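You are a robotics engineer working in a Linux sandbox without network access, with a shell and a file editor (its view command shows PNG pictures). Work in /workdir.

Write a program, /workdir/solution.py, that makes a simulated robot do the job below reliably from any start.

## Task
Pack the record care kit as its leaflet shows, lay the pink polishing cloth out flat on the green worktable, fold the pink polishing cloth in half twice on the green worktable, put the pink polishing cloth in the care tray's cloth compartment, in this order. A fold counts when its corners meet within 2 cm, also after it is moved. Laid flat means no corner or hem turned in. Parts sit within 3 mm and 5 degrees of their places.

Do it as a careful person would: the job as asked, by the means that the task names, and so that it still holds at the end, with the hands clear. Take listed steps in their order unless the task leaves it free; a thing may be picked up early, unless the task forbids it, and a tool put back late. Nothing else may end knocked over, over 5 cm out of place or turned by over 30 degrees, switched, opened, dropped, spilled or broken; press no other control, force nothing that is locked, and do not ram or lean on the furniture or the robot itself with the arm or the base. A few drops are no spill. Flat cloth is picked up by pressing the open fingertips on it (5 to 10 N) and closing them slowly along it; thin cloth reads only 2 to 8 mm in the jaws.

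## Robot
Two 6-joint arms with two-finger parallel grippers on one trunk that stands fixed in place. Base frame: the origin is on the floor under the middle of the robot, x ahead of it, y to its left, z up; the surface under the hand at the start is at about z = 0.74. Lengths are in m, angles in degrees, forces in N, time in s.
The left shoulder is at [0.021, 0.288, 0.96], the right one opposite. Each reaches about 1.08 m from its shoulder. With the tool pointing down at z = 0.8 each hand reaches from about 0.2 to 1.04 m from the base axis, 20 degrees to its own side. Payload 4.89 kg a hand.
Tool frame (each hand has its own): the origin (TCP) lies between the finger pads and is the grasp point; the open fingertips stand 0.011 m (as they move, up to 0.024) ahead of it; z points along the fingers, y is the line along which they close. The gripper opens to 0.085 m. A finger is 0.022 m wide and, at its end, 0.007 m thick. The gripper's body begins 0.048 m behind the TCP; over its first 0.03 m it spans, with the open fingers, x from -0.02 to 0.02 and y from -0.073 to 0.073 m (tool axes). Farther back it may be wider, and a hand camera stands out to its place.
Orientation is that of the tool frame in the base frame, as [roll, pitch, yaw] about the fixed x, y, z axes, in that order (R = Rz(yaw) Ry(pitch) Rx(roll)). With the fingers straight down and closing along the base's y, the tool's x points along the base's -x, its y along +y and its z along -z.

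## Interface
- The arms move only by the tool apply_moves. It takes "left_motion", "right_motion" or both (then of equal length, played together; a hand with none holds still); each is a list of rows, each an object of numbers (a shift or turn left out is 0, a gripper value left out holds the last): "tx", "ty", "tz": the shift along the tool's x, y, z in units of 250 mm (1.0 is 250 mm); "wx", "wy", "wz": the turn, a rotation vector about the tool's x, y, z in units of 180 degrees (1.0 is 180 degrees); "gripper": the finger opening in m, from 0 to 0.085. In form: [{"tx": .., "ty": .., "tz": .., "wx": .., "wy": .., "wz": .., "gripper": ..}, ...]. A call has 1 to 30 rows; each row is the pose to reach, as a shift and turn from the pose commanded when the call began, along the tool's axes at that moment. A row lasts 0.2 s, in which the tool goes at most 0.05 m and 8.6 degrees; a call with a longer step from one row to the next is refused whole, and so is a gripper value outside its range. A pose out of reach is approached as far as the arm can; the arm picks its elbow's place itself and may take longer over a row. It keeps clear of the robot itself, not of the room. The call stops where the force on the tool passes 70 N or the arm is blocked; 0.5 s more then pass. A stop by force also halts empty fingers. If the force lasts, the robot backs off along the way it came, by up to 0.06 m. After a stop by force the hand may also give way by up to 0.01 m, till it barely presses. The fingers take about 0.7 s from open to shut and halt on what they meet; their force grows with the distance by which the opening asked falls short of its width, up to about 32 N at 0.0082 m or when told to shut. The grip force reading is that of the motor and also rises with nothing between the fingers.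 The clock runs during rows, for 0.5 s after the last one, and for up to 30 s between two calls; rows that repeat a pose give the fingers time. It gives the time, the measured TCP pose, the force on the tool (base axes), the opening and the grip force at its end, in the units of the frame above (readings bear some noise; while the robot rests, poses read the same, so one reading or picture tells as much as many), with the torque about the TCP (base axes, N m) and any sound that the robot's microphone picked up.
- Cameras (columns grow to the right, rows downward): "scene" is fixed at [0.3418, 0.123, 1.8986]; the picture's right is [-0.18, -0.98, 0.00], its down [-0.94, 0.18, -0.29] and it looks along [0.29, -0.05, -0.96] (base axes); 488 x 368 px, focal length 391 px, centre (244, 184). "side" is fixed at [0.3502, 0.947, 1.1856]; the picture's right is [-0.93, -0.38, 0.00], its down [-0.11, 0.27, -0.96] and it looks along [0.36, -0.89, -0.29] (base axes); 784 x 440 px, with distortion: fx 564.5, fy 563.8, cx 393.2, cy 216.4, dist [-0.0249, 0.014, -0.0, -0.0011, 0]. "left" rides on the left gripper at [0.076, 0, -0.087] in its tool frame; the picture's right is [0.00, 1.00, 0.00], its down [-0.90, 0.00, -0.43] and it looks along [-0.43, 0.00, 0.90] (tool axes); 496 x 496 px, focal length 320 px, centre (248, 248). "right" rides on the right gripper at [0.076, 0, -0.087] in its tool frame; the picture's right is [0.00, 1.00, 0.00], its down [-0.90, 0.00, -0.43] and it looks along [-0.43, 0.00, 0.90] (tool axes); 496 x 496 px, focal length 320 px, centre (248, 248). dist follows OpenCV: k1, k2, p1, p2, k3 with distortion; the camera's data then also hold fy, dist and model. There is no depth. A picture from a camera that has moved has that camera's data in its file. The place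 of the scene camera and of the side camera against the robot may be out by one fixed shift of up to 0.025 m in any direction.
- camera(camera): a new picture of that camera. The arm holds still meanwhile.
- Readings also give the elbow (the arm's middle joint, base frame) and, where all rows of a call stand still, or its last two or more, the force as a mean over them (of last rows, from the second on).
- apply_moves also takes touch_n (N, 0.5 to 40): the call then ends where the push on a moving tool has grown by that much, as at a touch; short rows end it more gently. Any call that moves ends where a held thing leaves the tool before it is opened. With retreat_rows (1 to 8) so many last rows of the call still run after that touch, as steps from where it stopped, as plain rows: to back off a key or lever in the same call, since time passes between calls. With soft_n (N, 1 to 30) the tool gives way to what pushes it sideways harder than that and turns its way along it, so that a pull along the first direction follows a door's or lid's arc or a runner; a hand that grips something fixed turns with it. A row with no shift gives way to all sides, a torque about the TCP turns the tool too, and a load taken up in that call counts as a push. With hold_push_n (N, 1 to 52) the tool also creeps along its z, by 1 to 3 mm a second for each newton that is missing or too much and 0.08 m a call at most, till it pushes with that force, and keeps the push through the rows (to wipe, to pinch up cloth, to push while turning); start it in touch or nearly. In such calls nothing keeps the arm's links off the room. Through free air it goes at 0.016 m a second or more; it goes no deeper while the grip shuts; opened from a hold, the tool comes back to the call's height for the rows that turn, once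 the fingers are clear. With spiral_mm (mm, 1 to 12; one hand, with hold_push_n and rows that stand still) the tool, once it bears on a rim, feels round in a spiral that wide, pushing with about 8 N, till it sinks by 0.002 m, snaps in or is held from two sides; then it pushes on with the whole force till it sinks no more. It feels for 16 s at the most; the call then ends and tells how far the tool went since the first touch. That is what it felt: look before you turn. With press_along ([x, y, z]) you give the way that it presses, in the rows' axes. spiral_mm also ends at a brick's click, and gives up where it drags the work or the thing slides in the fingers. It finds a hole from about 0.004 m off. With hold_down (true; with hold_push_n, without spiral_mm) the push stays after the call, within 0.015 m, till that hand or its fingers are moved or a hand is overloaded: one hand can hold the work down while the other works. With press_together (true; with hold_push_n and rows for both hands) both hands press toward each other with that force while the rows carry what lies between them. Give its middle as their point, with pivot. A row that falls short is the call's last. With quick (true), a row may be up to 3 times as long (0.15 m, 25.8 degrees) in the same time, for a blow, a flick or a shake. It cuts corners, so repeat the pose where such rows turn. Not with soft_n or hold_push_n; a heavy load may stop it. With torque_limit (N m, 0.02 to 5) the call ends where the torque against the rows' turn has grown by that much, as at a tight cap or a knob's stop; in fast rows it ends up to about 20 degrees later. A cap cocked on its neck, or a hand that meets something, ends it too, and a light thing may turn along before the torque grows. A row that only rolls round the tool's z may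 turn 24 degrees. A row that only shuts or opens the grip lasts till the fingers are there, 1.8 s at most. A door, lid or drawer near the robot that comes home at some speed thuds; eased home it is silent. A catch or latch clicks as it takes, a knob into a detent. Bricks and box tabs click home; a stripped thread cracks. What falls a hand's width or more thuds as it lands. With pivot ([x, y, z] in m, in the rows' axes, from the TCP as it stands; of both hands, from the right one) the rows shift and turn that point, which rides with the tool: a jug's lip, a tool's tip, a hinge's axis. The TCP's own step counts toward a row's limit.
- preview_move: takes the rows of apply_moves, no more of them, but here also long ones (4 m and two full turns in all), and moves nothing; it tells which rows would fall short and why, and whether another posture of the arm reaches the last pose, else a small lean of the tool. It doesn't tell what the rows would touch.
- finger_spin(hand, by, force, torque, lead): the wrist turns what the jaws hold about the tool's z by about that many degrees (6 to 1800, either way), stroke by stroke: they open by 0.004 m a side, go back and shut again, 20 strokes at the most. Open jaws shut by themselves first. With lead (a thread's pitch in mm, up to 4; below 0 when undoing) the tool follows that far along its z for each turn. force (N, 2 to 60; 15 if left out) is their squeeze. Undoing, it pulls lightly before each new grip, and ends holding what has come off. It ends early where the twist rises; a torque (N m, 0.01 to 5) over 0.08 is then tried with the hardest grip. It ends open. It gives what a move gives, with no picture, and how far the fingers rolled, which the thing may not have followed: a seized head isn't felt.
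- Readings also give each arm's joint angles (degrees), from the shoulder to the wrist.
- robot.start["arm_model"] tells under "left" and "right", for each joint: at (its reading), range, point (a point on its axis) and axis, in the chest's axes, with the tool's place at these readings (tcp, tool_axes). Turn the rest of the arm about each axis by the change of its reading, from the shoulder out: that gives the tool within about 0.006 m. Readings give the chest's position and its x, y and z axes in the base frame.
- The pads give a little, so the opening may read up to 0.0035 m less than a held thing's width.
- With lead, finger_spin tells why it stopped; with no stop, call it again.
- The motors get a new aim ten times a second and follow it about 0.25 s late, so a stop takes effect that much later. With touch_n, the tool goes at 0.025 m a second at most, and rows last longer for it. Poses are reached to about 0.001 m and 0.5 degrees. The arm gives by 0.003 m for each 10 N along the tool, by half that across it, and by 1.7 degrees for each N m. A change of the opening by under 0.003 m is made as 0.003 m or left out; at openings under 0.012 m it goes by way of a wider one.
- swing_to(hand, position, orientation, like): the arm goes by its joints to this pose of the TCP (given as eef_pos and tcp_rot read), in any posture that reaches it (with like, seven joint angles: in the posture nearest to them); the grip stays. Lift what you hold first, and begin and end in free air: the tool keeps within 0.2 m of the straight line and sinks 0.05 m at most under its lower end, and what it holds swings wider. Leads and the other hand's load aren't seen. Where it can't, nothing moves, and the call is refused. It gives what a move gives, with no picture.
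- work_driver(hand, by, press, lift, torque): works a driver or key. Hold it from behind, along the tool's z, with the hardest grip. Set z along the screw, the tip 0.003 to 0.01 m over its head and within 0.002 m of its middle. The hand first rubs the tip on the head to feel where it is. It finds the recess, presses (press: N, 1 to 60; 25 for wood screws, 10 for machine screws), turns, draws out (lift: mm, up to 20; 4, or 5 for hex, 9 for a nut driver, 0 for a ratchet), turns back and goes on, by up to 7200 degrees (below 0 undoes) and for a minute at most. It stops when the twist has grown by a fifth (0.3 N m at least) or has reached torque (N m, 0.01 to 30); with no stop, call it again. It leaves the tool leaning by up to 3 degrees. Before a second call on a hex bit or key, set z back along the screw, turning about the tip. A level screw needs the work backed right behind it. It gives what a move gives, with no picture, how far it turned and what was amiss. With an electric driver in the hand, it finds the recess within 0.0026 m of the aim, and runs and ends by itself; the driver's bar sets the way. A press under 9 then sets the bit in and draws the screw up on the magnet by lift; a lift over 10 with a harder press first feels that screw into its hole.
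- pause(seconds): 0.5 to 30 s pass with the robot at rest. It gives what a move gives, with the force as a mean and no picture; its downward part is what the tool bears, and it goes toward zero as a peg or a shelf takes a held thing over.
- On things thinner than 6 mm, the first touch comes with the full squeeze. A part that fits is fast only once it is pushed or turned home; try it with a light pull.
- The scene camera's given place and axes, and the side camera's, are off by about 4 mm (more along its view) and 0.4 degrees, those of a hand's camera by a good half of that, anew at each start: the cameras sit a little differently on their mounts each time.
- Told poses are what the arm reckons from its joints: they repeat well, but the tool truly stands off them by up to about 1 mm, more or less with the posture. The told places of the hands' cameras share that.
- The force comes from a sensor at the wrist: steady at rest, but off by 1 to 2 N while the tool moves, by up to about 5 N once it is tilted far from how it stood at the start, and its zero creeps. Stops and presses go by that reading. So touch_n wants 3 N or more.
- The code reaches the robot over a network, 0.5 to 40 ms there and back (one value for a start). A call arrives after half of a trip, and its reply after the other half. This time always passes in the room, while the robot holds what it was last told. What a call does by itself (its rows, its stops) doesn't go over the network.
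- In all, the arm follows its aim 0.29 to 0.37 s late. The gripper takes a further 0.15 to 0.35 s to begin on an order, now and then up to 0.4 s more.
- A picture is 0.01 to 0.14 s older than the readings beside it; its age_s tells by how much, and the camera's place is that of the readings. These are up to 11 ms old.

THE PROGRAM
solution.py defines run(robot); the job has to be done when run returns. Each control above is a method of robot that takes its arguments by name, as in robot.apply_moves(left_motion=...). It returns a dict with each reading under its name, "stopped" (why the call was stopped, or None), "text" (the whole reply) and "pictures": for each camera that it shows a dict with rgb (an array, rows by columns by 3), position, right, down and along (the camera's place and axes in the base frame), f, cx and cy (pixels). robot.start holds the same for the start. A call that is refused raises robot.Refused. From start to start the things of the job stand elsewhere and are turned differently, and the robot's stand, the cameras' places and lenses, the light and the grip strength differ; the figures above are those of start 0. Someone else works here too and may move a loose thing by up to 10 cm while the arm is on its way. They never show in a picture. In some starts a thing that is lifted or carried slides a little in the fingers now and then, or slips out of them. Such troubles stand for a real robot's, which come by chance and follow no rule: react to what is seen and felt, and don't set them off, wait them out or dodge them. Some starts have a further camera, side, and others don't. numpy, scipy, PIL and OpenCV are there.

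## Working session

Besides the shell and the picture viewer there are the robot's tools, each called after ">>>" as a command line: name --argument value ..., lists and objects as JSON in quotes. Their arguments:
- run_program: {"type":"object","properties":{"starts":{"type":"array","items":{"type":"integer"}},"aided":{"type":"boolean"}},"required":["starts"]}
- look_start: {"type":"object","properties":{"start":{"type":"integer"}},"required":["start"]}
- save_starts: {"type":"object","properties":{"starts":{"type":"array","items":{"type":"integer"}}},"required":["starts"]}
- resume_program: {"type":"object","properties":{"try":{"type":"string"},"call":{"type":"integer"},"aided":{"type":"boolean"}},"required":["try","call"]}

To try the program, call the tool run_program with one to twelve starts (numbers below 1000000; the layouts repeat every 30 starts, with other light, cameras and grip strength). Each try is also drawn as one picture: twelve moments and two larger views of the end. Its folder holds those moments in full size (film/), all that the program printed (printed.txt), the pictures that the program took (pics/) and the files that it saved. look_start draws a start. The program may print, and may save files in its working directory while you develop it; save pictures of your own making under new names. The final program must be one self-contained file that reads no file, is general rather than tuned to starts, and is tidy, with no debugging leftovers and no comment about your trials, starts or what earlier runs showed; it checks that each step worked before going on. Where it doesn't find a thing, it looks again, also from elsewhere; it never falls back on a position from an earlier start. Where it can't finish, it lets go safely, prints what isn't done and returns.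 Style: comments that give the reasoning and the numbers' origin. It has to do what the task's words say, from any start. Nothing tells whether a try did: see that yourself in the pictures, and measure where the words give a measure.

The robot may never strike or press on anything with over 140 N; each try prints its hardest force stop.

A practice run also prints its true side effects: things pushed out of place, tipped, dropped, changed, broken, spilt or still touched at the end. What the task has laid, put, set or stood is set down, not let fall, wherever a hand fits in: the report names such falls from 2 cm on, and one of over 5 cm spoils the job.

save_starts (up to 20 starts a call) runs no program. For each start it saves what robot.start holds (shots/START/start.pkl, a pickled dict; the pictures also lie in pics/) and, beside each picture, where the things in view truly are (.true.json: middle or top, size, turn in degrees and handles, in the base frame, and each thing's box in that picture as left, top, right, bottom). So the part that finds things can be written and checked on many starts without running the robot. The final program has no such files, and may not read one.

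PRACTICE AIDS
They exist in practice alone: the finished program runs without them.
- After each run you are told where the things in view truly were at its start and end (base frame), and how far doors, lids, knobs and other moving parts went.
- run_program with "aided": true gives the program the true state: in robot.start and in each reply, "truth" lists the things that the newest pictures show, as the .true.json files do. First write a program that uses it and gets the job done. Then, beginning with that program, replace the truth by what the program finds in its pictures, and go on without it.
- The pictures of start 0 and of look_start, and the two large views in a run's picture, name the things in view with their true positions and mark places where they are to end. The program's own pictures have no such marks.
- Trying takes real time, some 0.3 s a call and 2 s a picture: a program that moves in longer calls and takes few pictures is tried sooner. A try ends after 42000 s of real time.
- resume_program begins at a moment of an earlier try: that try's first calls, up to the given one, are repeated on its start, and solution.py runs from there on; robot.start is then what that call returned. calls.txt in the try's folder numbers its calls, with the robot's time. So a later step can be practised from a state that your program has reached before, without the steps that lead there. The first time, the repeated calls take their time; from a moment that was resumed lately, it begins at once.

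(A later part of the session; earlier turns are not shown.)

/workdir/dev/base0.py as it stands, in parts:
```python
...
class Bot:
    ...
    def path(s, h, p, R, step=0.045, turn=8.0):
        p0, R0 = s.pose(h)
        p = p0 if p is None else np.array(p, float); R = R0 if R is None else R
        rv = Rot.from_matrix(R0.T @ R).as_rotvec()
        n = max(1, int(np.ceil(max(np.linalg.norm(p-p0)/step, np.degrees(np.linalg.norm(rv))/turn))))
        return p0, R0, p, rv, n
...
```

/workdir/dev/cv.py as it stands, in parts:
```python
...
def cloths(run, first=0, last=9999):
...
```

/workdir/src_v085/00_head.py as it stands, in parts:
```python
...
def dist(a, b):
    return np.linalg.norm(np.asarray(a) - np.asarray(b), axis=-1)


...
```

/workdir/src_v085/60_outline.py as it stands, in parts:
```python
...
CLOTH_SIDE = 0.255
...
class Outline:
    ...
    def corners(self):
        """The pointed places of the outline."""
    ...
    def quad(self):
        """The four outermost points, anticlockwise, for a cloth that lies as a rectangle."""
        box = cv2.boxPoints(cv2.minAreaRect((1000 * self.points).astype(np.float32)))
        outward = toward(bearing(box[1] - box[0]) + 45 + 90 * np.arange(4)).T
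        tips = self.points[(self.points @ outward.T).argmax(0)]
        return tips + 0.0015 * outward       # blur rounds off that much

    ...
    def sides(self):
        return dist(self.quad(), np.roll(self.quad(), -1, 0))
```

View /tmp/m36.png

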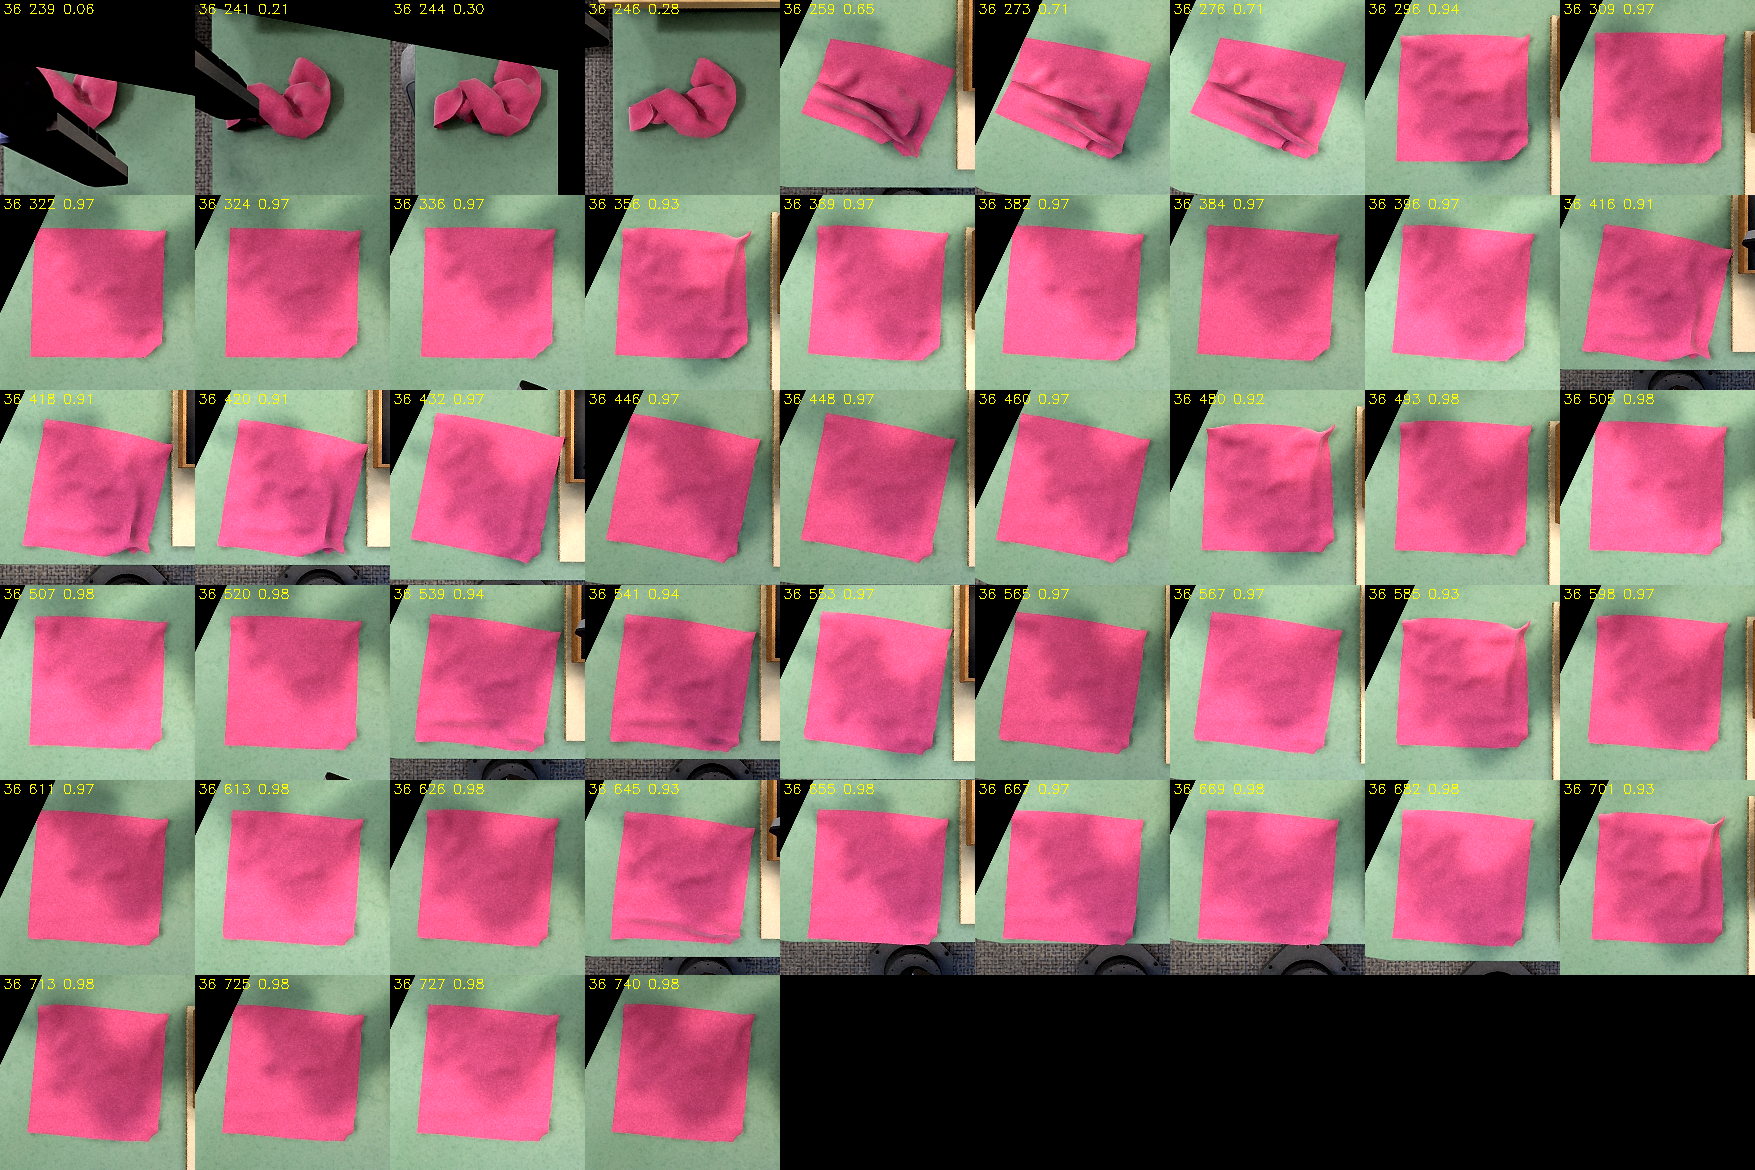

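View /tmp/m39.png

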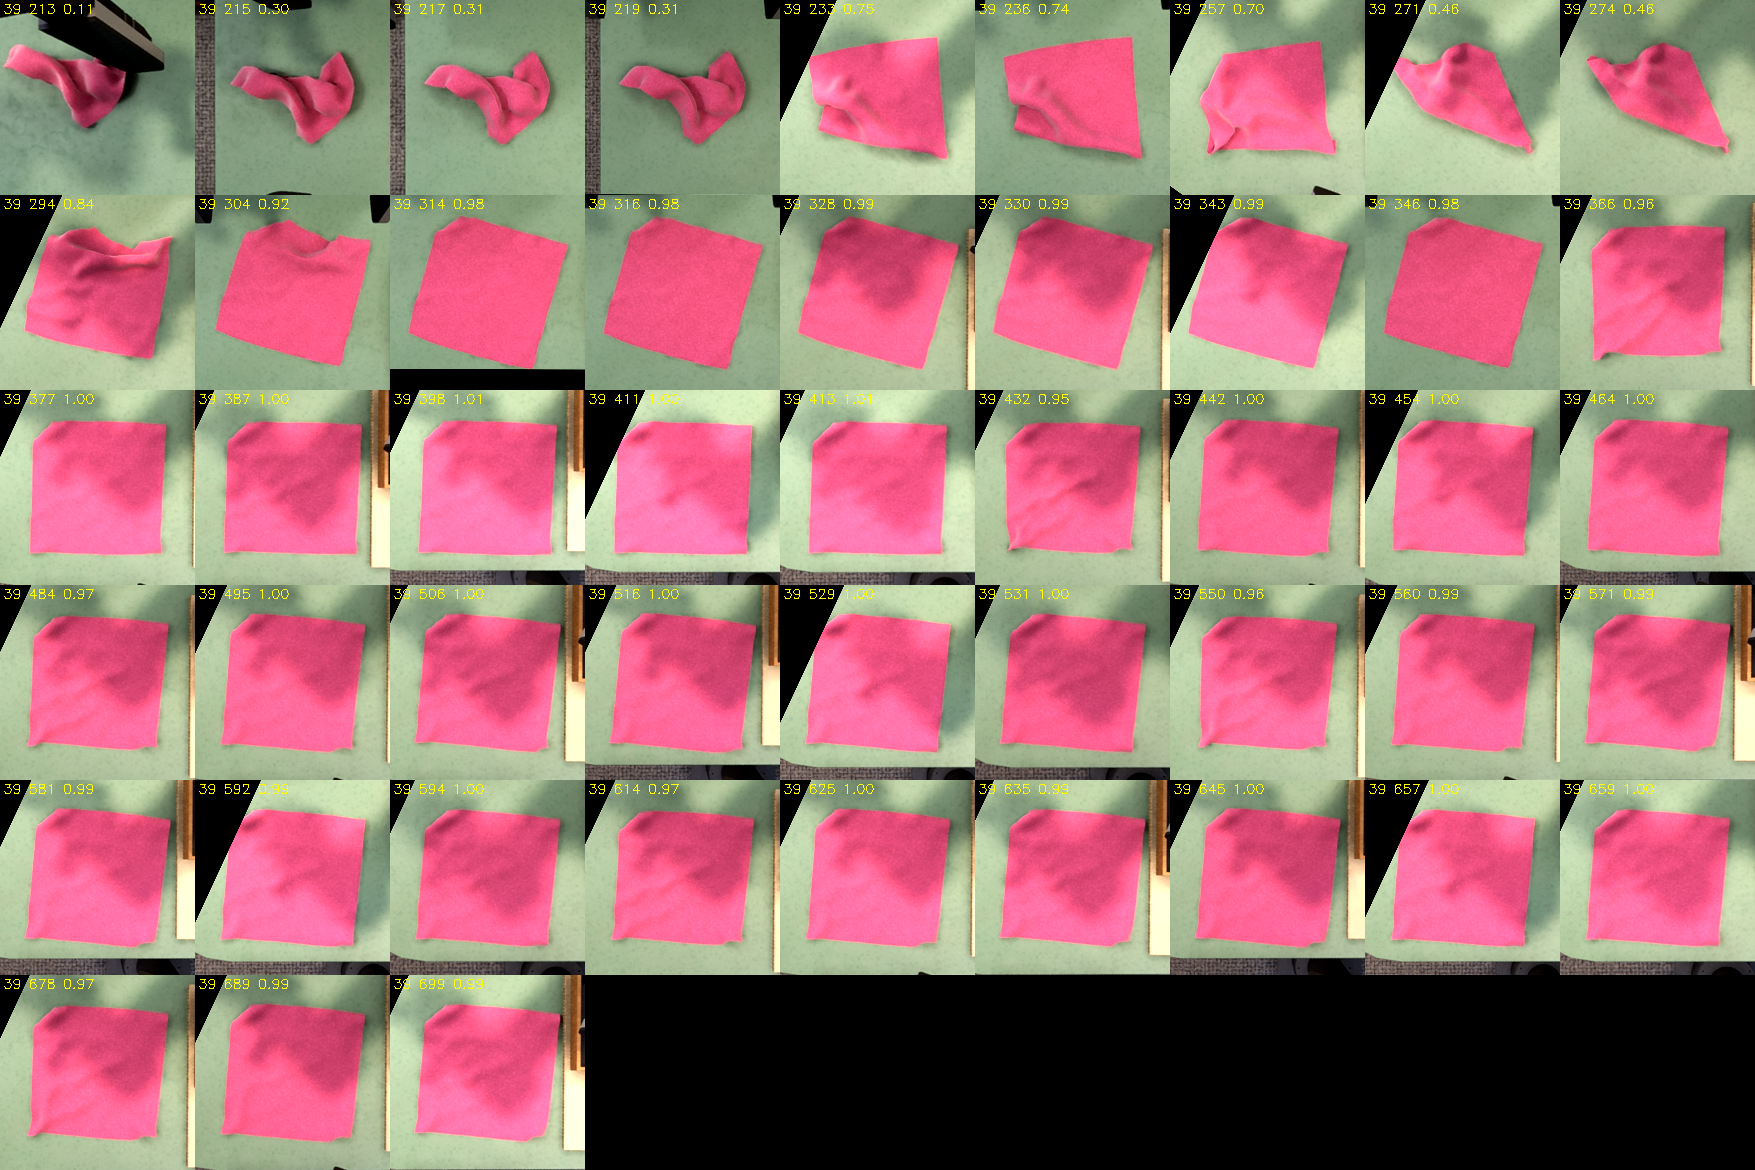

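```bash
cd /workdir; python - <<'E'
from PIL import Image
ns=['074','078','087','090','092','095']
W=Image.new('RGB',(496*3,496*2))
for i,n in enumerate(ns): W.paste(Image.open(f'runs/085_start1035/pics/{n}_right.png'),(496*(i%3),496*(i//3)))
W.save('/tmp/s35.png')
E
cd dev; python cv.py 9 085_1045:100-999 | tail -60; cp /tmp/m.png /tmp/m45.png
```

```text
1045 206 l share 0.201 spans [148. 152.] sides [ 59. 112. 148. 152.] diag 43 sq 0010   cut
1045 208 l share 0.299 spans [197. 206.] sides [199. 158. 157.  86.] diag 51 sq 1110   
1045 211 l share 0.296 spans [189. 207.] sides [194. 153. 153.  98.] diag 48 sq 1010   
1045 213 l share 0.297 spans [193. 207.] sides [196. 155. 157.  93.] diag 50 sq 1010   
1045 226 r share 0.748 spans [252. 253.] sides [204. 151. 254. 254.] diag 17 sq 1011   
1045 247 r share 0.973 spans [257. 266.] sides [245. 253. 255. 243.] diag 11 sq 1011  flat cut
1045 249 r share 0.969 spans [258. 266.] sides [250. 249. 254. 239.] diag 17 sq 1111  flat 
1045 263 r share 1.003 spans [261. 261.] sides [252. 254. 252. 253.] diag 7 sq 1011  flat cut
1045 265 r share 1.000 spans [261. 261.] sides [254. 253. 251. 254.] diag 9 sq 1111 FLAT flat 
1045 281 r share 0.513 spans [133. 260.] sides [127. 260. 130. 256.] diag 0 sq 1111   
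1045 310 r share 0.273 spans [139. 143.] sides [139. 129. 131. 124.] diag 2 sq 1111   
1045 328 r share 0.308 spans [149. 157.] sides [138. 139. 129. 140.] diag 7 sq 1011   
1045 331 r share 0.291 spans [148. 149.] sides [125. 147. 122. 137.] diag 8 sq 1111   
1045 333 r share 0.294 spans [147. 154.] sides [134. 138. 124. 136.] diag 9 sq 1111   
1045 348 r share 0.254 spans [128. 136.] sides [119. 130. 124. 131.] diag 1 sq 1111   
1045 367 r share 0.212 spans [128. 131.] sides [103. 122. 122. 122.] diag 8 sq 1110   
1045 381 r share 0.259 spans [131. 142.] sides [127. 129. 124. 137.] diag 2 sq 1111   
1045 401 r share 0.262 spans [133. 161.] sides [150.  99. 128. 124.] diag 9 sq 1011   
1045 415 r share 0.410 spans [223. 339.] sides [ 29. 272. 116. 331.] diag 72 sq 0100   
1045 434 r share 0.879 spans [253. 270.] sides [207. 248. 249. 246.] diag 33 sq 1111   
1045 444 r share 0.912 spans [254. 274.] sides [203. 253. 251. 253.] diag 33 sq 1111   
1045 457 r share 0.964 spans [262. 272.] sides [216. 253. 254. 243.] diag 35 sq 0111   
1045 467 r share 0.974 spans [259. 264.] sides [238. 253. 253. 242.] diag 17 sq 0111  flat 
1045 487 r share 0.946 spans [257. 258.] sides [250. 248. 241. 236.] diag 17 sq 0111   
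1045 496 r share 0.984 spans [259. 260.] sides [249. 252. 251. 241.] diag 13 sq 0111  flat 
1045 511 r share 0.511 spans [134. 261.] sides [128. 259. 129. 258.] diag 5 sq 1111   
1045 541 r share 0.268 spans [136. 139.] sides [126. 135. 131. 134.] diag 8 sq 1111   
1045 559 r share 0.298 spans [143. 145.] sides [137. 140. 132. 140.] diag 6 sq 1111   
1045 561 r share 0.284 spans [142. 142.] sides [135. 139. 119. 140.] diag 4 sq 1111   
1045 563 r share 0.117 spans [ 61. 143.] sides [ 54. 142.  45. 143.] diag 0 sq 1001   cut
```

View /tmp/s35.png

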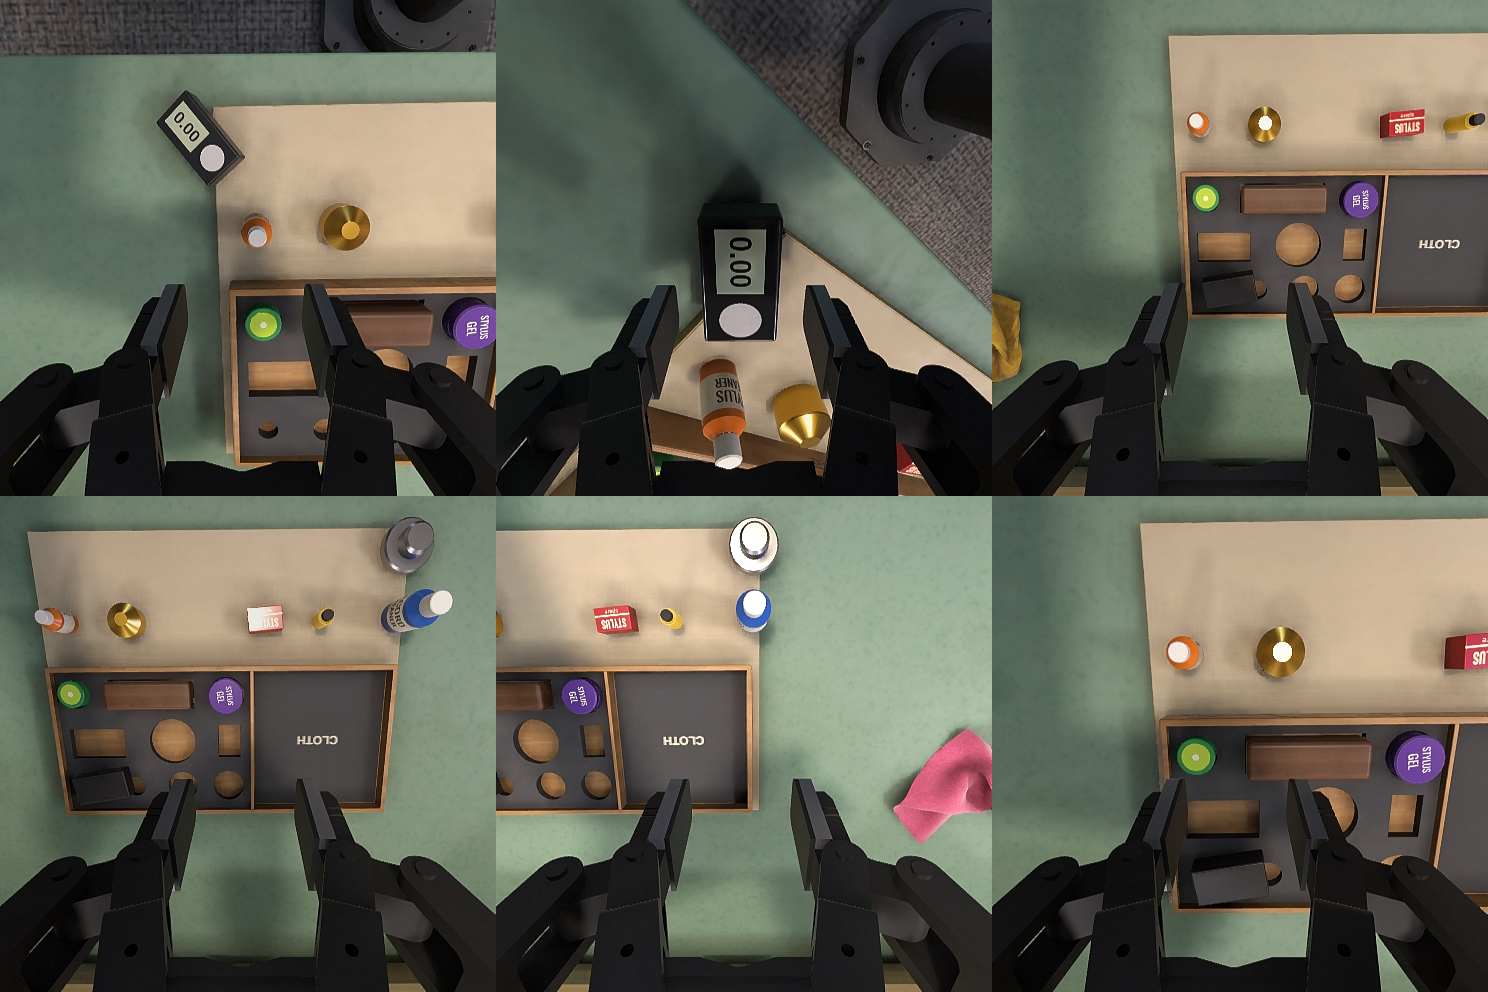

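View /tmp/m45.png

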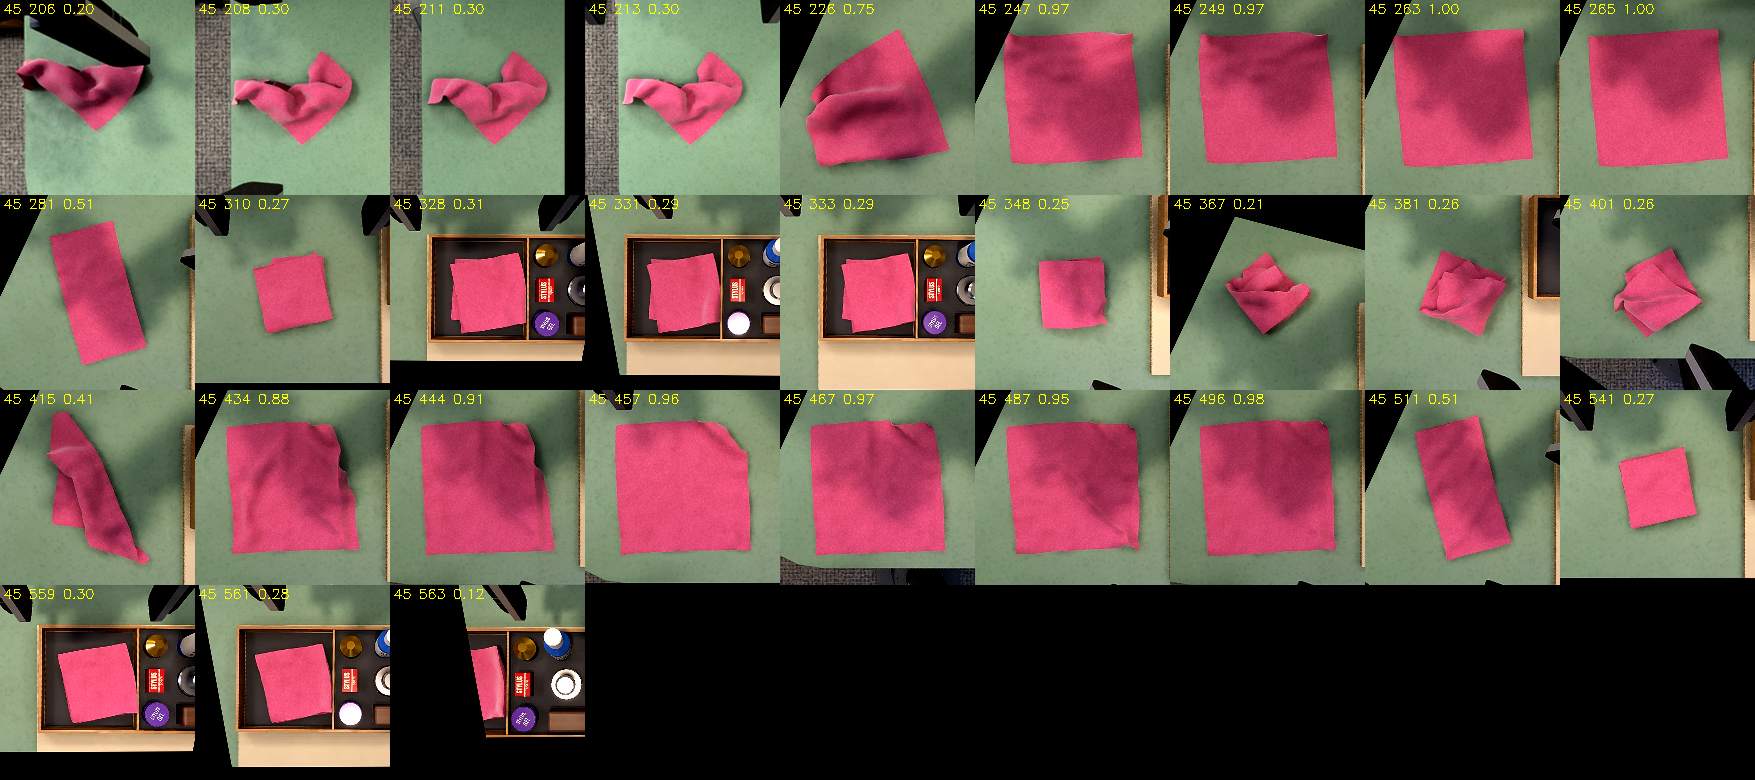

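```bash
cd /workdir/dev; nproc; ls ../runs | cut -d_ -f1 | uniq -c | tail -45 | tr '\n' ' '; cat > mine.py <<'E'
from cv import *
import multiprocessing as mp, pickle
def one(run):
    out=[]
    try:
        for n, cam, V, o in cloths(run, 0, 9999):
            if not o.real.all(): continue
            q = o.quad(); sq = [c for c in o.corners() if 60 < c.angle < 110]
            out.append((n, o.area/CLOTH_SIDE**2, float(np.ptp(dist(q[:2], q[2:]))), float(o.sides().min()), sum(any(dist(c.tip, p) < .008 for c in sq) for p in q)))
    except Exception as e: pass
    return run,out
if __name__=='__main__':
    runs=[r for r in sorted(os.listdir('/workdir/runs')) if r[:3].isdigit() and int(r[:3])>=55 and os.path.isdir(f'/workdir/runs/{r}/pics')]
    with mp.Pool(min(8,os.cpu_count())) as p: R=p.map(one,runs,1)
    pickle.dump(R,open('/tmp/mine.pkl','wb'))
    for run,out in R:
        t=[x for x in out if x[1]>.94 and x[2]>.018 and x[4]==3]
        if len(t)>=3: print(run,' '.join(f'{n}:{s:.2f}/{1000*d:.0f}/{k}' for n,s,d,m,k in out if n>=t[0][0])[:700])
E
OMP_NUM_THREADS=1 timeout 80 python mine.py
```

```text
2
      1 041       1 042       1 043       1 044       1 045      12 046       1 047       1 048      12 049       1 050       1 051       1 052      12 053      12 054      12 055      12 056      12 057      12 058      12 059      12 060      12 061      10 062       1 063       1 064       1 065      12 066      12 067      12 068      12 069      12 070      12 071      12 072      12 073       1 074      12 075      12 076       1 077       1 078       1 079       1 080       1 081       1 082       1 083       6 084      12 085 072_start916 135:0.98/26/3 149:0.97/26/3 166:0.97/24/3 182:0.51/50/1 205:0.74/35/2 228:0.93/27/4 241:0.97/27/2 254:0.97/26/3 268:0.98/23/3
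075_start856 146:0.95/51/3 159:0.96/50/3 182:0.92/55/2 193:0.96/49/3 208:0.97/52/3 211:0.97/52/3 232:0.92/57/2
075_start857 160:0.99/33/3 173:0.99/30/3 194:0.93/37/2 207:0.99/35/2 221:0.99/32/3 232:0.99/32/2
076_start1033 551:0.95/34/3 566:0.96/35/3 578:0.96/34/3 597:0.88/45/2 609:0.96/38/3 624:0.96/34/3 636:0.97/35/3 655:0.91/48/2 668:0.97/40/3 684:0.97/38/3 696:0.97/39/3 715:0.92/47/3 727:0.96/39/3 743:0.96/37/3 756:0.97/38/3 781:0.95/40/3 799:0.92/48/3
085_start1036 309:0.97/28/3 324:0.97/26/3 336:0.97/27/3 356:0.93/28/2 369:0.97/26/3 384:0.97/24/3 396:0.97/26/3 416:0.91/23/4 418:0.91/24/4 420:0.91/25/4 432:0.97/17/3 448:0.97/15/3 460:0.97/15/3 480:0.92/24/2 493:0.98/18/3 507:0.98/17/3 520:0.98/18/3 539:0.94/18/3 541:0.94/18/3 553:0.97/18/3 567:0.97/16/3 585:0.93/18/2 598:0.97/17/3 613:0.98/17/3 626:0.98/16/3 645:0.93/22/3 655:0.98/17/3 669:0.98/16/3 682:0.98/19/3 701:0.93/17/2 713:0.98/19/3 727:0.98/17/3 740:0.98/18/3
085_start1039 316:0.98/25/3 330:0.99/24/3 346:0.98/28/3 366:0.96/43/2 377:1.00/32/3 387:1.00/33/3 398:1.01/32/3 413:1.01/35/3 432:0.95/32/3 442:1.00/35/3 454:1.00/32/3 464:1.00/30/3 484:0.97/41/2 495:1.00/36/3 506:1.00/37/2 516:1.00/36/3 531:1.00/35/3 550:0.96/39/2 560:0.99/37/3 571:0.99/45/2 581:0.99/43/2 594:1.00/37/3 614:0.97/41/3 625:1.00/40/3 635:0.99/45/2 645:1.00/42/2 659:1.00/36/3 678:0.97/40/2 689:0.99/41/3 699:0.99/47/2
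085_start1042 232:0.98/23/3 234:0.98/23/3 249:0.98/22/3 269:0.93/21/2 282:0.98/18/3 295:0.99/16/3 307:0.99/19/3 326:0.92/22/2 339:0.99/15/3 353:0.99/14/3 366:0.99/15/3 385:0.94/11/4 396:0.98/22/4 409:0.99/11/4 425:0.51/5/4 454:0.26/3/4 473:0.30/2/4 475:0.29/1/4
```

```bash
cd /workdir; cat src/62_hands.py src/60_outline.py; ls runs/085_start1039 runs/085_start1039/film
```

```text
# ------------------------------------------------------------------------------------------------
# Handling cloth
# ------------------------------------------------------------------------------------------------

AHEAD, LEFT = np.eye(2)
SIDES = {"left": LEFT, "right": -LEFT}
ASIDE = {"left": tool([0.42, 0.62, 1.02]), "right": tool([0.45, -0.30, 1.02])}
LIGHT_PRESS = 7.0                   # the middle of what the job's notes give for a pinch
FIRM_PRESS = 17.0
CLOSING_STEP = 0.012
GIVE = 0.00038                      # per newton: the arm's 0.3 mm, and a little for pads and cloth

# A way to take the cloth: the tool's pose with its fingertips on the ground, and the opening it starts from.
Pinch = collections.namedtuple("Pinch", "frame opening")


def level(vector, z=0.0):
    return np.array([*vector[:2], z])


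def tip_of(frame):
    return apply(frame, [0, 0, fingertip(0.0)])


def with_tip(point, yaw=0.0, lean=(0.0, 0.0)):
    """Like tool(), but with the shut fingertips at the point."""
    frame = tool(np.zeros(3), yaw, lean)
    return shifted(frame, point - tip_of(frame))


def pinch_at(point, yaw, opening, lean, ground):
    rotation = tool(np.zeros(3), yaw, lean)[:3, :3]
    rise = abs(rotation[2, :2]) @ [0.011, opening / 2 + 0.007]
    return Pinch(pose(level(point, ground + rise) - rotation[:, 2] * fingertip(opening), rotation), opening)


def closing(gaps):
    """The openings to ask for, to pass through these gaps; one under 12 mm would go by way of a wider one."""
    return list(gaps[1:] * (gaps[1:] > 0.012))


def trailing(length, drag, low=0.006):
    """Marks for laying down a cloth that hangs that far, and dragging it on by that much.

    A cloth dragged over the ground sags so that it spans about 1 - height^2 of its length. On that
    parabola it stays taut: its lower edge trails instead of being tucked under, and it doesn't arch.
    """
    return [(low + (length - low) * height, (length + drag - 0.012) * (1 - height ** 2))
            for height in np.linspace(1, 0, 11)] + [(low, length + drag)]


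class ClothHands:
    """Looks at the cloth, takes it, lays it and lets it go."""

    def __init__(self, bench):
        self.bench, self.arms = bench, bench.arms
        self.plan = Plan((0.15, -0.30), (1.15, 0.80), 0.005)
        self.bare = None            # the cells of the plan where nothing but the cloth lies on the table
        self.far_x = None           # where the shelf begins
        self.spot = None            # the middle of the place where the cloth is laid out
        self.place = None           # where it was last seen or laid

    def rise(self):
        # An arm that is folded up close to the trunk only comes free forward.
        for ahead in (0.0, 0.06):
            low = {hand: at_height(shifted(frame, level(ahead * AHEAD)), SAFE_Z)
                   for hand, frame in self.arms.aim.items() if frame[2, 3] < SAFE_Z - 0.005}
            if low:
                self.arms.move(**low)

    def aside(self, hand):
        """Out of the other hand's way and view. If that one bars the way, it goes first."""
        for mover in (hand, OTHER[hand], hand):
            if dist(self.arms.aim[hand][:3, 3], ASIDE[hand][:3, 3]) > 0.05:
                self.arms.travel(**{mover: ASIDE[mover]})

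    def view_of(self, point, height, stances=(("right", 0), ("right", -115), ("left", 0), ("left", 90))):
        """A view from above by the first hand and yaw that reach; the right camera is the calibrated one."""
        for hand, yaw in stances:
            frame = overlook(point, height, yaw)
            if self.arms.stretch(hand, frame) < FULL_STRETCH:
                break
        self.rise()
        self.aside(OTHER[hand])
        self.arms.travel(grip={hand: WIDE_OPEN}, **{hand: frame})
        return self.bench.look(hand)

    def survey(self):
        """Map the bare table left of the tray, and choose a spot with room that both hands reach."""
        bare = np.zeros(self.plan.shape, bool)
        for point in ((0.55, 0.10), (0.70, 0.25), (0.66, 0.46)):
            view = self.view_of(point, 0.46, [("left", 90)])
            image, seen = self.plan.straighten(view, np.maximum(view.odds("table"), pink_in(view)), TABLE_Z)
            bare |= seen & (image > 0.5)
            cloth = Outline.find(view)
            self.place = cloth.middle if cloth else self.place
        self.bare = ndimage.binary_opening(ndimage.binary_fill_holes(ndimage.binary_closing(bare, iterations=2)),
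                                           iterations=3)
        if not self.bare.any():
            raise GiveUp("no bare table was found for the cloth")
        # The shelf overhangs the table's far edge by 50 mm.
        self.far_x = self.plan.points[self.bare][:, 0].max() - 0.06
        free = self.bare & (self.plan.points[..., 0] < self.far_x - 0.03)
        for part, frame in self.bench.places().items():
            # A hand's camera sticks out by 0.1 m, low enough to meet a bottle.
            free &= dist(self.plan.points, part.middle(frame)[:2]) > part.radius + 0.07 * (part.height > 0.05)
        room = ndimage.distance_transform_cdt(np.pad(free, 1))[1:-1, 1:-1] * self.plan.cell
        # 50 mm all round the flat cloth is enough. Of such places the one toward the right arm is taken.
        merit = 10 * np.minimum(room, CLOTH_SIDE / 2 + 0.05) - dist(self.plan.points, [0.58, 0.0])
        self.spot = self.plan.place(np.unravel_index(merit.argmax(), merit.shape))

    def see(self, heights=(0.40, 0.44, 0.48), z=TABLE_Z + 0.002):
        """The cloth's whole outline. If it isn't where it was, the table is searched."""
        aims = [self.spot + shift for shift in ([0, 0], [0.15, 0.2], [-0.1, 0.2], [0, -0.3], [0, -0.6])]
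        for aim in aims if self.place is None else [self.place] + aims:
            for height in heights:
                aim = np.array([np.clip(aim[0], 0.42, min(self.far_x - 0.12, 0.86)), aim[1]])
                cloth = Outline.find(self.view_of(aim, height), z)
                if cloth is None:
                    break
                aim = self.place = cloth.middle
                if cloth.real.all():
                    break
            if cloth is not None:
                return cloth
        raise GiveUp("the cloth was not found")

    def ground_at(self, point):
        """The height of what lies under the cloth there."""
        if outside(TRAY_SIZE, apply(inverse(self.bench.tray), level(point))) < 0:
            return POCKET_FLOOR
        return TABLE_Z if self.plan.read(self.bare, point) > 0.5 else BOARD_Z

    def is_clear(self, hand, frame, opening):
        """Whether the arm reaches this pose, and the hand there is clear of all but the table and the cloth."""
        points = apply(frame, hand_points(opening)) + 0.005 * UP
        low = points[points[:, 2] < BOARD_Z, :2]
        return (self.arms.stretch(hand, frame) < FULL_STRETCH and dist(frame[:2, 3], self.arms.axis[hand]) > 0.29
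                and all(self.plan.read(self.bare, point) > 0.5 for point in low[::5])
                and points[:, 0].max() < self.far_x and self.bench.clearance(points) > 0.003)

    def pinches(self, hand, yaw, ways, roll=(0.0, 0.0), ground=TABLE_Z):
        """A pinch for each (point, opening), leaning along the pads if reach or room ask for it; or None."""
        for lean in (0, 8, -8, 16, -16, 24, -24):
            pinches = [pinch_at(point, yaw, opening, roll + lean * toward(yaw), ground) for point, opening in ways]
            if all(self.is_clear(hand, *pinch) for pinch in pinches):
                return pinches
        return None

    def reaching(self, hand, point, yaw, lean=(0.0, 0.0)):
        """The pose with the fingertips at the point, leaning toward the arm's shoulder as far as its reach needs."""
        for angle in range(0, 42, 2):
            frame = with_tip(point, yaw, lean + angle * unit(self.arms.axis[hand] - point[:2]))
            if self.arms.stretch(hand, frame) < FULL_STRETCH - 0.01:
                break
        return frame

    def yaws_for(self, hand, point, yaw, goal, turn):
        """Those of the jaws' two like yaws from which the wrist can go on to the goal, turning that much."""
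        slack, slack_later = self.arms.slack_yaw(hand, point), self.arms.slack_yaw(hand, goal)
        options = slack + wrap(yaw + np.array([0, 180]) - slack)
        return [option for option in options
                if max(abs(option - slack), abs(option + turn - slack_later)) < WRIST_RANGE - 10]

    def tip(self, hand):
        return tip_of(self.arms.aim[hand])

    def yaw(self, hand):
        return self.arms.split(hand, self.arms.aim[hand])[1]

    def lean(self, hand):
        return -left_of(np.degrees(self.arms.split(hand, self.arms.aim[hand])[0][:2]))

    def holds(self, *hands):
        """Empty jaws shut to 0.4 mm or less; cloth keeps them 0.7 mm apart or more."""
        return all(0.0006 < self.arms.gap(hand) < 0.016 for hand in hands)

    def approach(self, **pinches):
        """Bring the hands over these pinches; a hand that has none makes way."""
        self.rise()
        if len(pinches) == 1:
            self.aside(OTHER[next(iter(pinches))])
        else:
            # A hand that is over the cloth makes way first, so that the two come in from their own sides.
            self.arms.travel(**{hand: shifted(pinches[hand].frame, level(0.08 * SIDES[hand], 0.16)) for hand in HANDS})
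        return self.arms.travel(grip={hand: pinch.opening for hand, pinch in pinches.items()},
                                **{hand: shifted(pinch.frame, 0.10 * UP) for hand, pinch in pinches.items()})

    def set_down(self, **pinches):
        """Lower the open fingertips till they all but touch."""
        def above(hand, height):
            return shifted(pinches[hand].frame, height * UP)

        return (self.arms.move(grip={hand: pinch.opening for hand, pinch in pinches.items()}, settle=2,
                               **{hand: above(hand, 0.03) for hand in pinches})
                and self.arms.play({hand: [above(hand, height) for height in (0.015, 0.006, 0.003, 0.003)]
                                    for hand in pinches}))

    def lift(self, hands, height):
        return self.arms.move(settle=1, **{hand: shifted(self.arms.pose(hand), height * UP) for hand in hands})

    def press(self, hands, force):
        """Bear down steadily, by aiming as much lower as the arm gives. hold_push_n hunts at such forces."""
        for _ in range(3):
            missing = {hand: force - self.arms.force(hand)[2] for hand in hands}
            if max(map(abs, missing.values())) > 2.0:
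                self.arms.play({hand: [shifted(self.arms.aim[hand], -GIVE * missing[hand] * UP)] * 3
                                for hand in hands}, sprung=True)

    def close(self, hands, firmly=False, drift=(0.0, 0.0)):
        """Press with the open fingertips, and close them in steps.

        Pressed firmly, a lower layer is gathered as much as the upper one. With a drift as well, the hand
        follows the closing that way, so that the finger on that side stays where it is.
        """
        # Cloth that slides from under a finger ends the call, so it is taken up again where it stopped.
        for _ in range(3):
            if firmly:
                self.press(hands, FIRM_PRESS)
            count = max(5, round(max(map(self.arms.gap, hands)) / CLOSING_STEP * (2 if any(drift) else 1)))
            tracks, steps = {}, {}
            for hand in hands:
                gaps = np.linspace(self.arms.gap(hand), 0, count + 1)
                steps[hand] = [None] * 3 + closing(gaps)
                tracks[hand] = [self.arms.aim[hand]] * (3 + count)
                if firmly:
                    # The fingers begin a row later than the arm, and their tips advance as they close.
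                    steps[hand] += [None] * 3
                    shifts = [level((gaps[0] - gap) / 2 * np.array(drift), 0.6 * (fingertip(gap) - fingertip(gaps[0])))
                              for gap in np.pad(np.maximum(gaps, 0.006), (3, 2), "edge")]
                    tracks[hand] = [shifted(self.arms.aim[hand], shift) for shift in shifts]
            self.arms.play(tracks, steps, **{"sprung": True} if firmly else {"hold_push_n": LIGHT_PRESS})
            if not self.arms.reply["stopped"]:
                break
        # Friction on the table may stall the fingers; they finish as the hand comes off it.
        self.lift(hands, 0.010)

    def take(self, firmly=False, drift=(0.0, 0.0), **choices):
        """Each hand tries its list of pinches till it has cloth; tell whether all then have."""
        if not all(choices.values()) or not self.approach(**{hand: pinches[0] for hand, pinches in choices.items()}):
            return False
        for pinches in zip(*choices.values()):
            empty = {hand: pinch for hand, pinch in zip(choices, pinches) if not self.holds(hand)}
            if self.set_down(**empty):
                self.close(empty, firmly, drift)
            if self.holds(*choices):
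                return True
        return False

    def drape(self, hands, way, marks, lean=0.0, ground=TABLE_Z, **pace):
        """Lower what hangs from the hands while they move that way, so that it lies out behind them.

        The marks give the fingertips' height over the ground and the way they have gone by then.
        A hand that is lower than the other stays that much lower.
        """
        tracks, top = {}, max(self.tip(hand)[2] for hand in hands)
        for hand in hands:
            start, yaw = self.tip(hand) + (ground - top) * UP, self.yaw(hand)
            splay = left_of(way) * (self.lean(hand) @ left_of(way))
            tracks[hand] = [self.reaching(hand, start + level(way * run, height), yaw, splay + lean * way)
                            for height, run in marks]
        return self.arms.move(**{"step": 0.035, **pace}, **tracks) and self.holds(*hands)

    def unpinch(self, hands, opening):
        """Open the fingers while they press, which draws the pinched pleat flat again."""
        openings = [None] * 3 + list(np.linspace(0.016, opening, 4))
        tracks = {hand: [backed_off(self.arms.aim[hand], fingertip(gap or 0.0) - fingertip(0.0)) for gap in openings]
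                  for hand in hands}
        self.arms.play(tracks, {hand: openings for hand in hands}, hold_push_n=4.0)

    def let_go(self, *hands):
        """Open close over the ground, and draw the fingers out along their length."""
        for _ in range(4):
            heights = {hand: self.tip(hand)[2] - self.ground_at(self.tip(hand)[:2]) for hand in hands}
            high = {hand: shifted(self.arms.aim[hand], (0.015 - height) * UP)
                    for hand, height in heights.items() if height > 0.028 and self.holds(hand)}
            if high:
                self.arms.move(step=0.025, **high)
        self.arms.set_grip(**{hand: max(self.arms.gap(hand), 0.022) for hand in hands})
        self.arms.move(step=0.025, **{hand: backed_off(self.arms.aim[hand], 0.05) for hand in hands})

# ------------------------------------------------------------------------------------------------
# Seeing the cloth
# ------------------------------------------------------------------------------------------------

CLOTH_SIDE = 0.255

# A pointed place of the outline: where its flanks meet, its bisector (pointing off the cloth), its angle,
# the chance that it is one of the cloth's four own corners, and how far round the outline it lies.
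Corner = collections.namedtuple("Corner", "tip out angle chance run")


def left_of(vector):
    return np.stack([-vector[..., 1], vector[..., 0]], -1)


def pink_in(view):
    red, green, blue = np.moveaxis(view.smooth + 10, -1, 0)
    return (red > 1.3 * green) & (blue > 0.95 * green) & (red > 1.15 * blue) & (view.clear > 0)


class Outline:
    """The outline of the pink cloth in a view, as points 1 mm apart, anticlockwise on a level plane.

    The cloth is plain, and neither hems nor layers show on it, so all is read from this outline.
    """

    def __init__(self, view, pixels, z):
        self.view, self.z = view, z
        points = view.on_plane(pixels, z)[:, :2]
        self.area = cv2.contourArea(points.astype(np.float32), oriented=True)
        order = slice(None, None, 1 if self.area > 0 else -1)
        points, self.area = points[order], abs(self.area)
        real = view.sample(cv2.erode(view.clear, np.ones((7, 7)), borderValue=0), pixels[order]) > 0.99
        points = ndimage.gaussian_filter1d(points, 1.0, axis=0, mode="wrap")
        run = np.concatenate([[0], np.cumsum(dist(points[1:], points[:-1]))])
        marks = np.arange(0, run[-1], 0.001)
        self.points = np.column_stack([np.interp(marks, run, values) for values in points.T])
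        self.real = np.interp(marks, run, real) > 0.99      # false along the fingers and the picture's border
        self.middle = (self.points.min(0) + self.points.max(0)) / 2

    @classmethod
    def find(cls, view, z=TABLE_Z + 0.002):
        """The largest pink patch in the view, or None. The kit's red and purple parts are far smaller."""
        pink = ndimage.binary_opening(ndimage.binary_fill_holes(pink_in(view)), iterations=1)
        borders, _ = cv2.findContours(pink.astype(np.uint8), cv2.RETR_EXTERNAL, cv2.CHAIN_APPROX_NONE)
        outlines = [cls(view, border[:, 0].astype(float), z) for border in borders if len(border) > 100]
        return max((outline for outline in outlines if outline.area > 0.003), key=lambda o: o.area, default=None)

    def flank(self, index, way):
        """The 30 mm that leave that point: their middle, their direction, and two signs of a fold there.

        A hem lies flat. A fold is round, so its rim has another sheen than the rest and shades the table.
        """
        points = self.points.take(index + way * np.arange(5, 30), 0, mode="wrap")
        middle = points.mean(0)
        direction = np.linalg.svd(points - middle, full_matrices=False)[2][0]
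        direction *= np.sign(direction @ (points[-1] - points[0]))

        def colour(first, last):
            strip = points[3:, None] + way * left_of(direction) * np.arange(first, last + 1)[:, None] / 1000
            pixels = self.view.project(np.insert(strip, 2, self.z, axis=2))
            return np.log(self.view.sample(self.view.smooth, pixels) + 10).mean(1)

        sheen = abs(np.median((colour(3, 5) - colour(10, 16)) @ [1, -1, 0]))
        return middle, direction, sheen, np.median((colour(-22, -14) - colour(-6, -3)).mean(1))

    def corners(self):
        """The pointed places of the outline."""
        back, ahead = (unit(np.roll(self.points, shift, 0) - self.points) for shift in (18, -18))
        bend = np.degrees(np.arctan2((left_of(-back) * ahead).sum(1), (-back * ahead).sum(1)))
        seen = ndimage.minimum_filter1d(self.real, 41, mode="wrap")
        found = []
        for index in np.flatnonzero((bend == ndimage.maximum_filter1d(bend, 31, mode="wrap")) & (bend > 35) & seen):
            (p, q), (a, b), sheens, shades = zip(self.flank(index, -1), self.flank(index, 1))
            angle, out = angle_between(a, b), -unit(a + b)
            near = self.points.take(index + np.arange(-10, 11), 0, mode="wrap")
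            tip = near[(near @ out).argmax()]
            if 30 < angle < 150:
                crossing = p + a * ((q - p) @ left_of(b)) / (a @ left_of(b))
                tip = crossing if dist(crossing, tip) < 0.005 else tip
            # Where a fold ends in a hem the angle is 90 degrees or more, so the sharper, the likelier a corner.
            # The weights are a logistic fit to some 700 labelled points.
            odds = np.exp(1.65 - 0.037 * max(angle, 60) - 0.79 * np.log(max(sheens) + 0.01) - 4.7 * max(max(shades), 0))
            found.append(Corner(tip, out, angle, odds / (1 + odds), index / 1000))
        return found

    def between(self, a, b):
        """The shorter way along the outline from one corner to another."""
        return abs(wrap(a.run - b.run, len(self.points) / 1000))

    def quad(self):
        """The four outermost points, anticlockwise, for a cloth that lies as a rectangle."""
        box = cv2.boxPoints(cv2.minAreaRect((1000 * self.points).astype(np.float32)))
        outward = toward(bearing(box[1] - box[0]) + 45 + 90 * np.arange(4)).T
        tips = self.points[(self.points @ outward.T).argmax(0)]
        return tips + 0.0015 * outward       # blur rounds off that much

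    def axis(self, near):
        """The direction of that pair of its sides which runs nearest to the given one."""
        sides = np.roll(self.quad(), -1, 0) - self.quad()
        ways = unit([sides[0] - sides[2], sides[1] - sides[3], sides[2] - sides[0], sides[3] - sides[1]])
        return ways[(ways @ near).argmax()]

    def edge(self, out):
        """The middle of the side that faces that way: its outermost point within a finger's width.

        A rolled corner or a ripple shortens the side at one end, so the middle is taken from the nearest
        chord behind it that has the cloth's full length.
        """
        outward, along = self.points @ out, self.points @ left_of(out)
        chords = {depth: along[abs(outward.max() - outward - depth) < 0.003] for depth in np.arange(0.02, 0.11, 0.01)}
        depth = min((depth for depth in chords if len(chords[depth])),
                    key=lambda depth: abs(np.ptp(chords[depth]) - CLOTH_SIDE) + 0.03 * depth)
        middle = (chords[depth].min() + chords[depth].max()) / 2
        return middle * left_of(out) + out * outward[abs(along - middle) < 0.011].max()

    def prong(self, near):
        """What sticks out farthest across a heap's length, on the side that is nearer to that point."""
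        middle = self.points.mean(0)
        across = np.linalg.svd(self.points - middle, full_matrices=False)[2][1]
        across *= np.sign(across @ (near - middle))
        tip = self.points[(self.points @ across).argmax()]
        pointed = [corner for corner in self.corners() if dist(corner.tip, tip) < 0.02]
        return min(pointed, key=lambda corner: dist(corner.tip, tip), default=Corner(tip, across, 180, 0.0, 0.0))

    def spans(self):
        """Its extent along its two axes, the smaller first."""
        return np.sort([np.ptp(self.points @ self.axis(way)) for way in np.eye(2)])

    def sides(self):
        return dist(self.quad(), np.roll(self.quad(), -1, 0))


runs/085_start1039:
calls.txt
film
film.png
pics
printed.txt
solution.py

runs/085_start1039/film:
00_0s.png
01_42s.png
02_83s.png
03_119s.png
04_169s.png
05_236s.png
06_325s.png
07_454s.png
08_628s.png
09_737s.png
10_860s.png
11_988s.png
```

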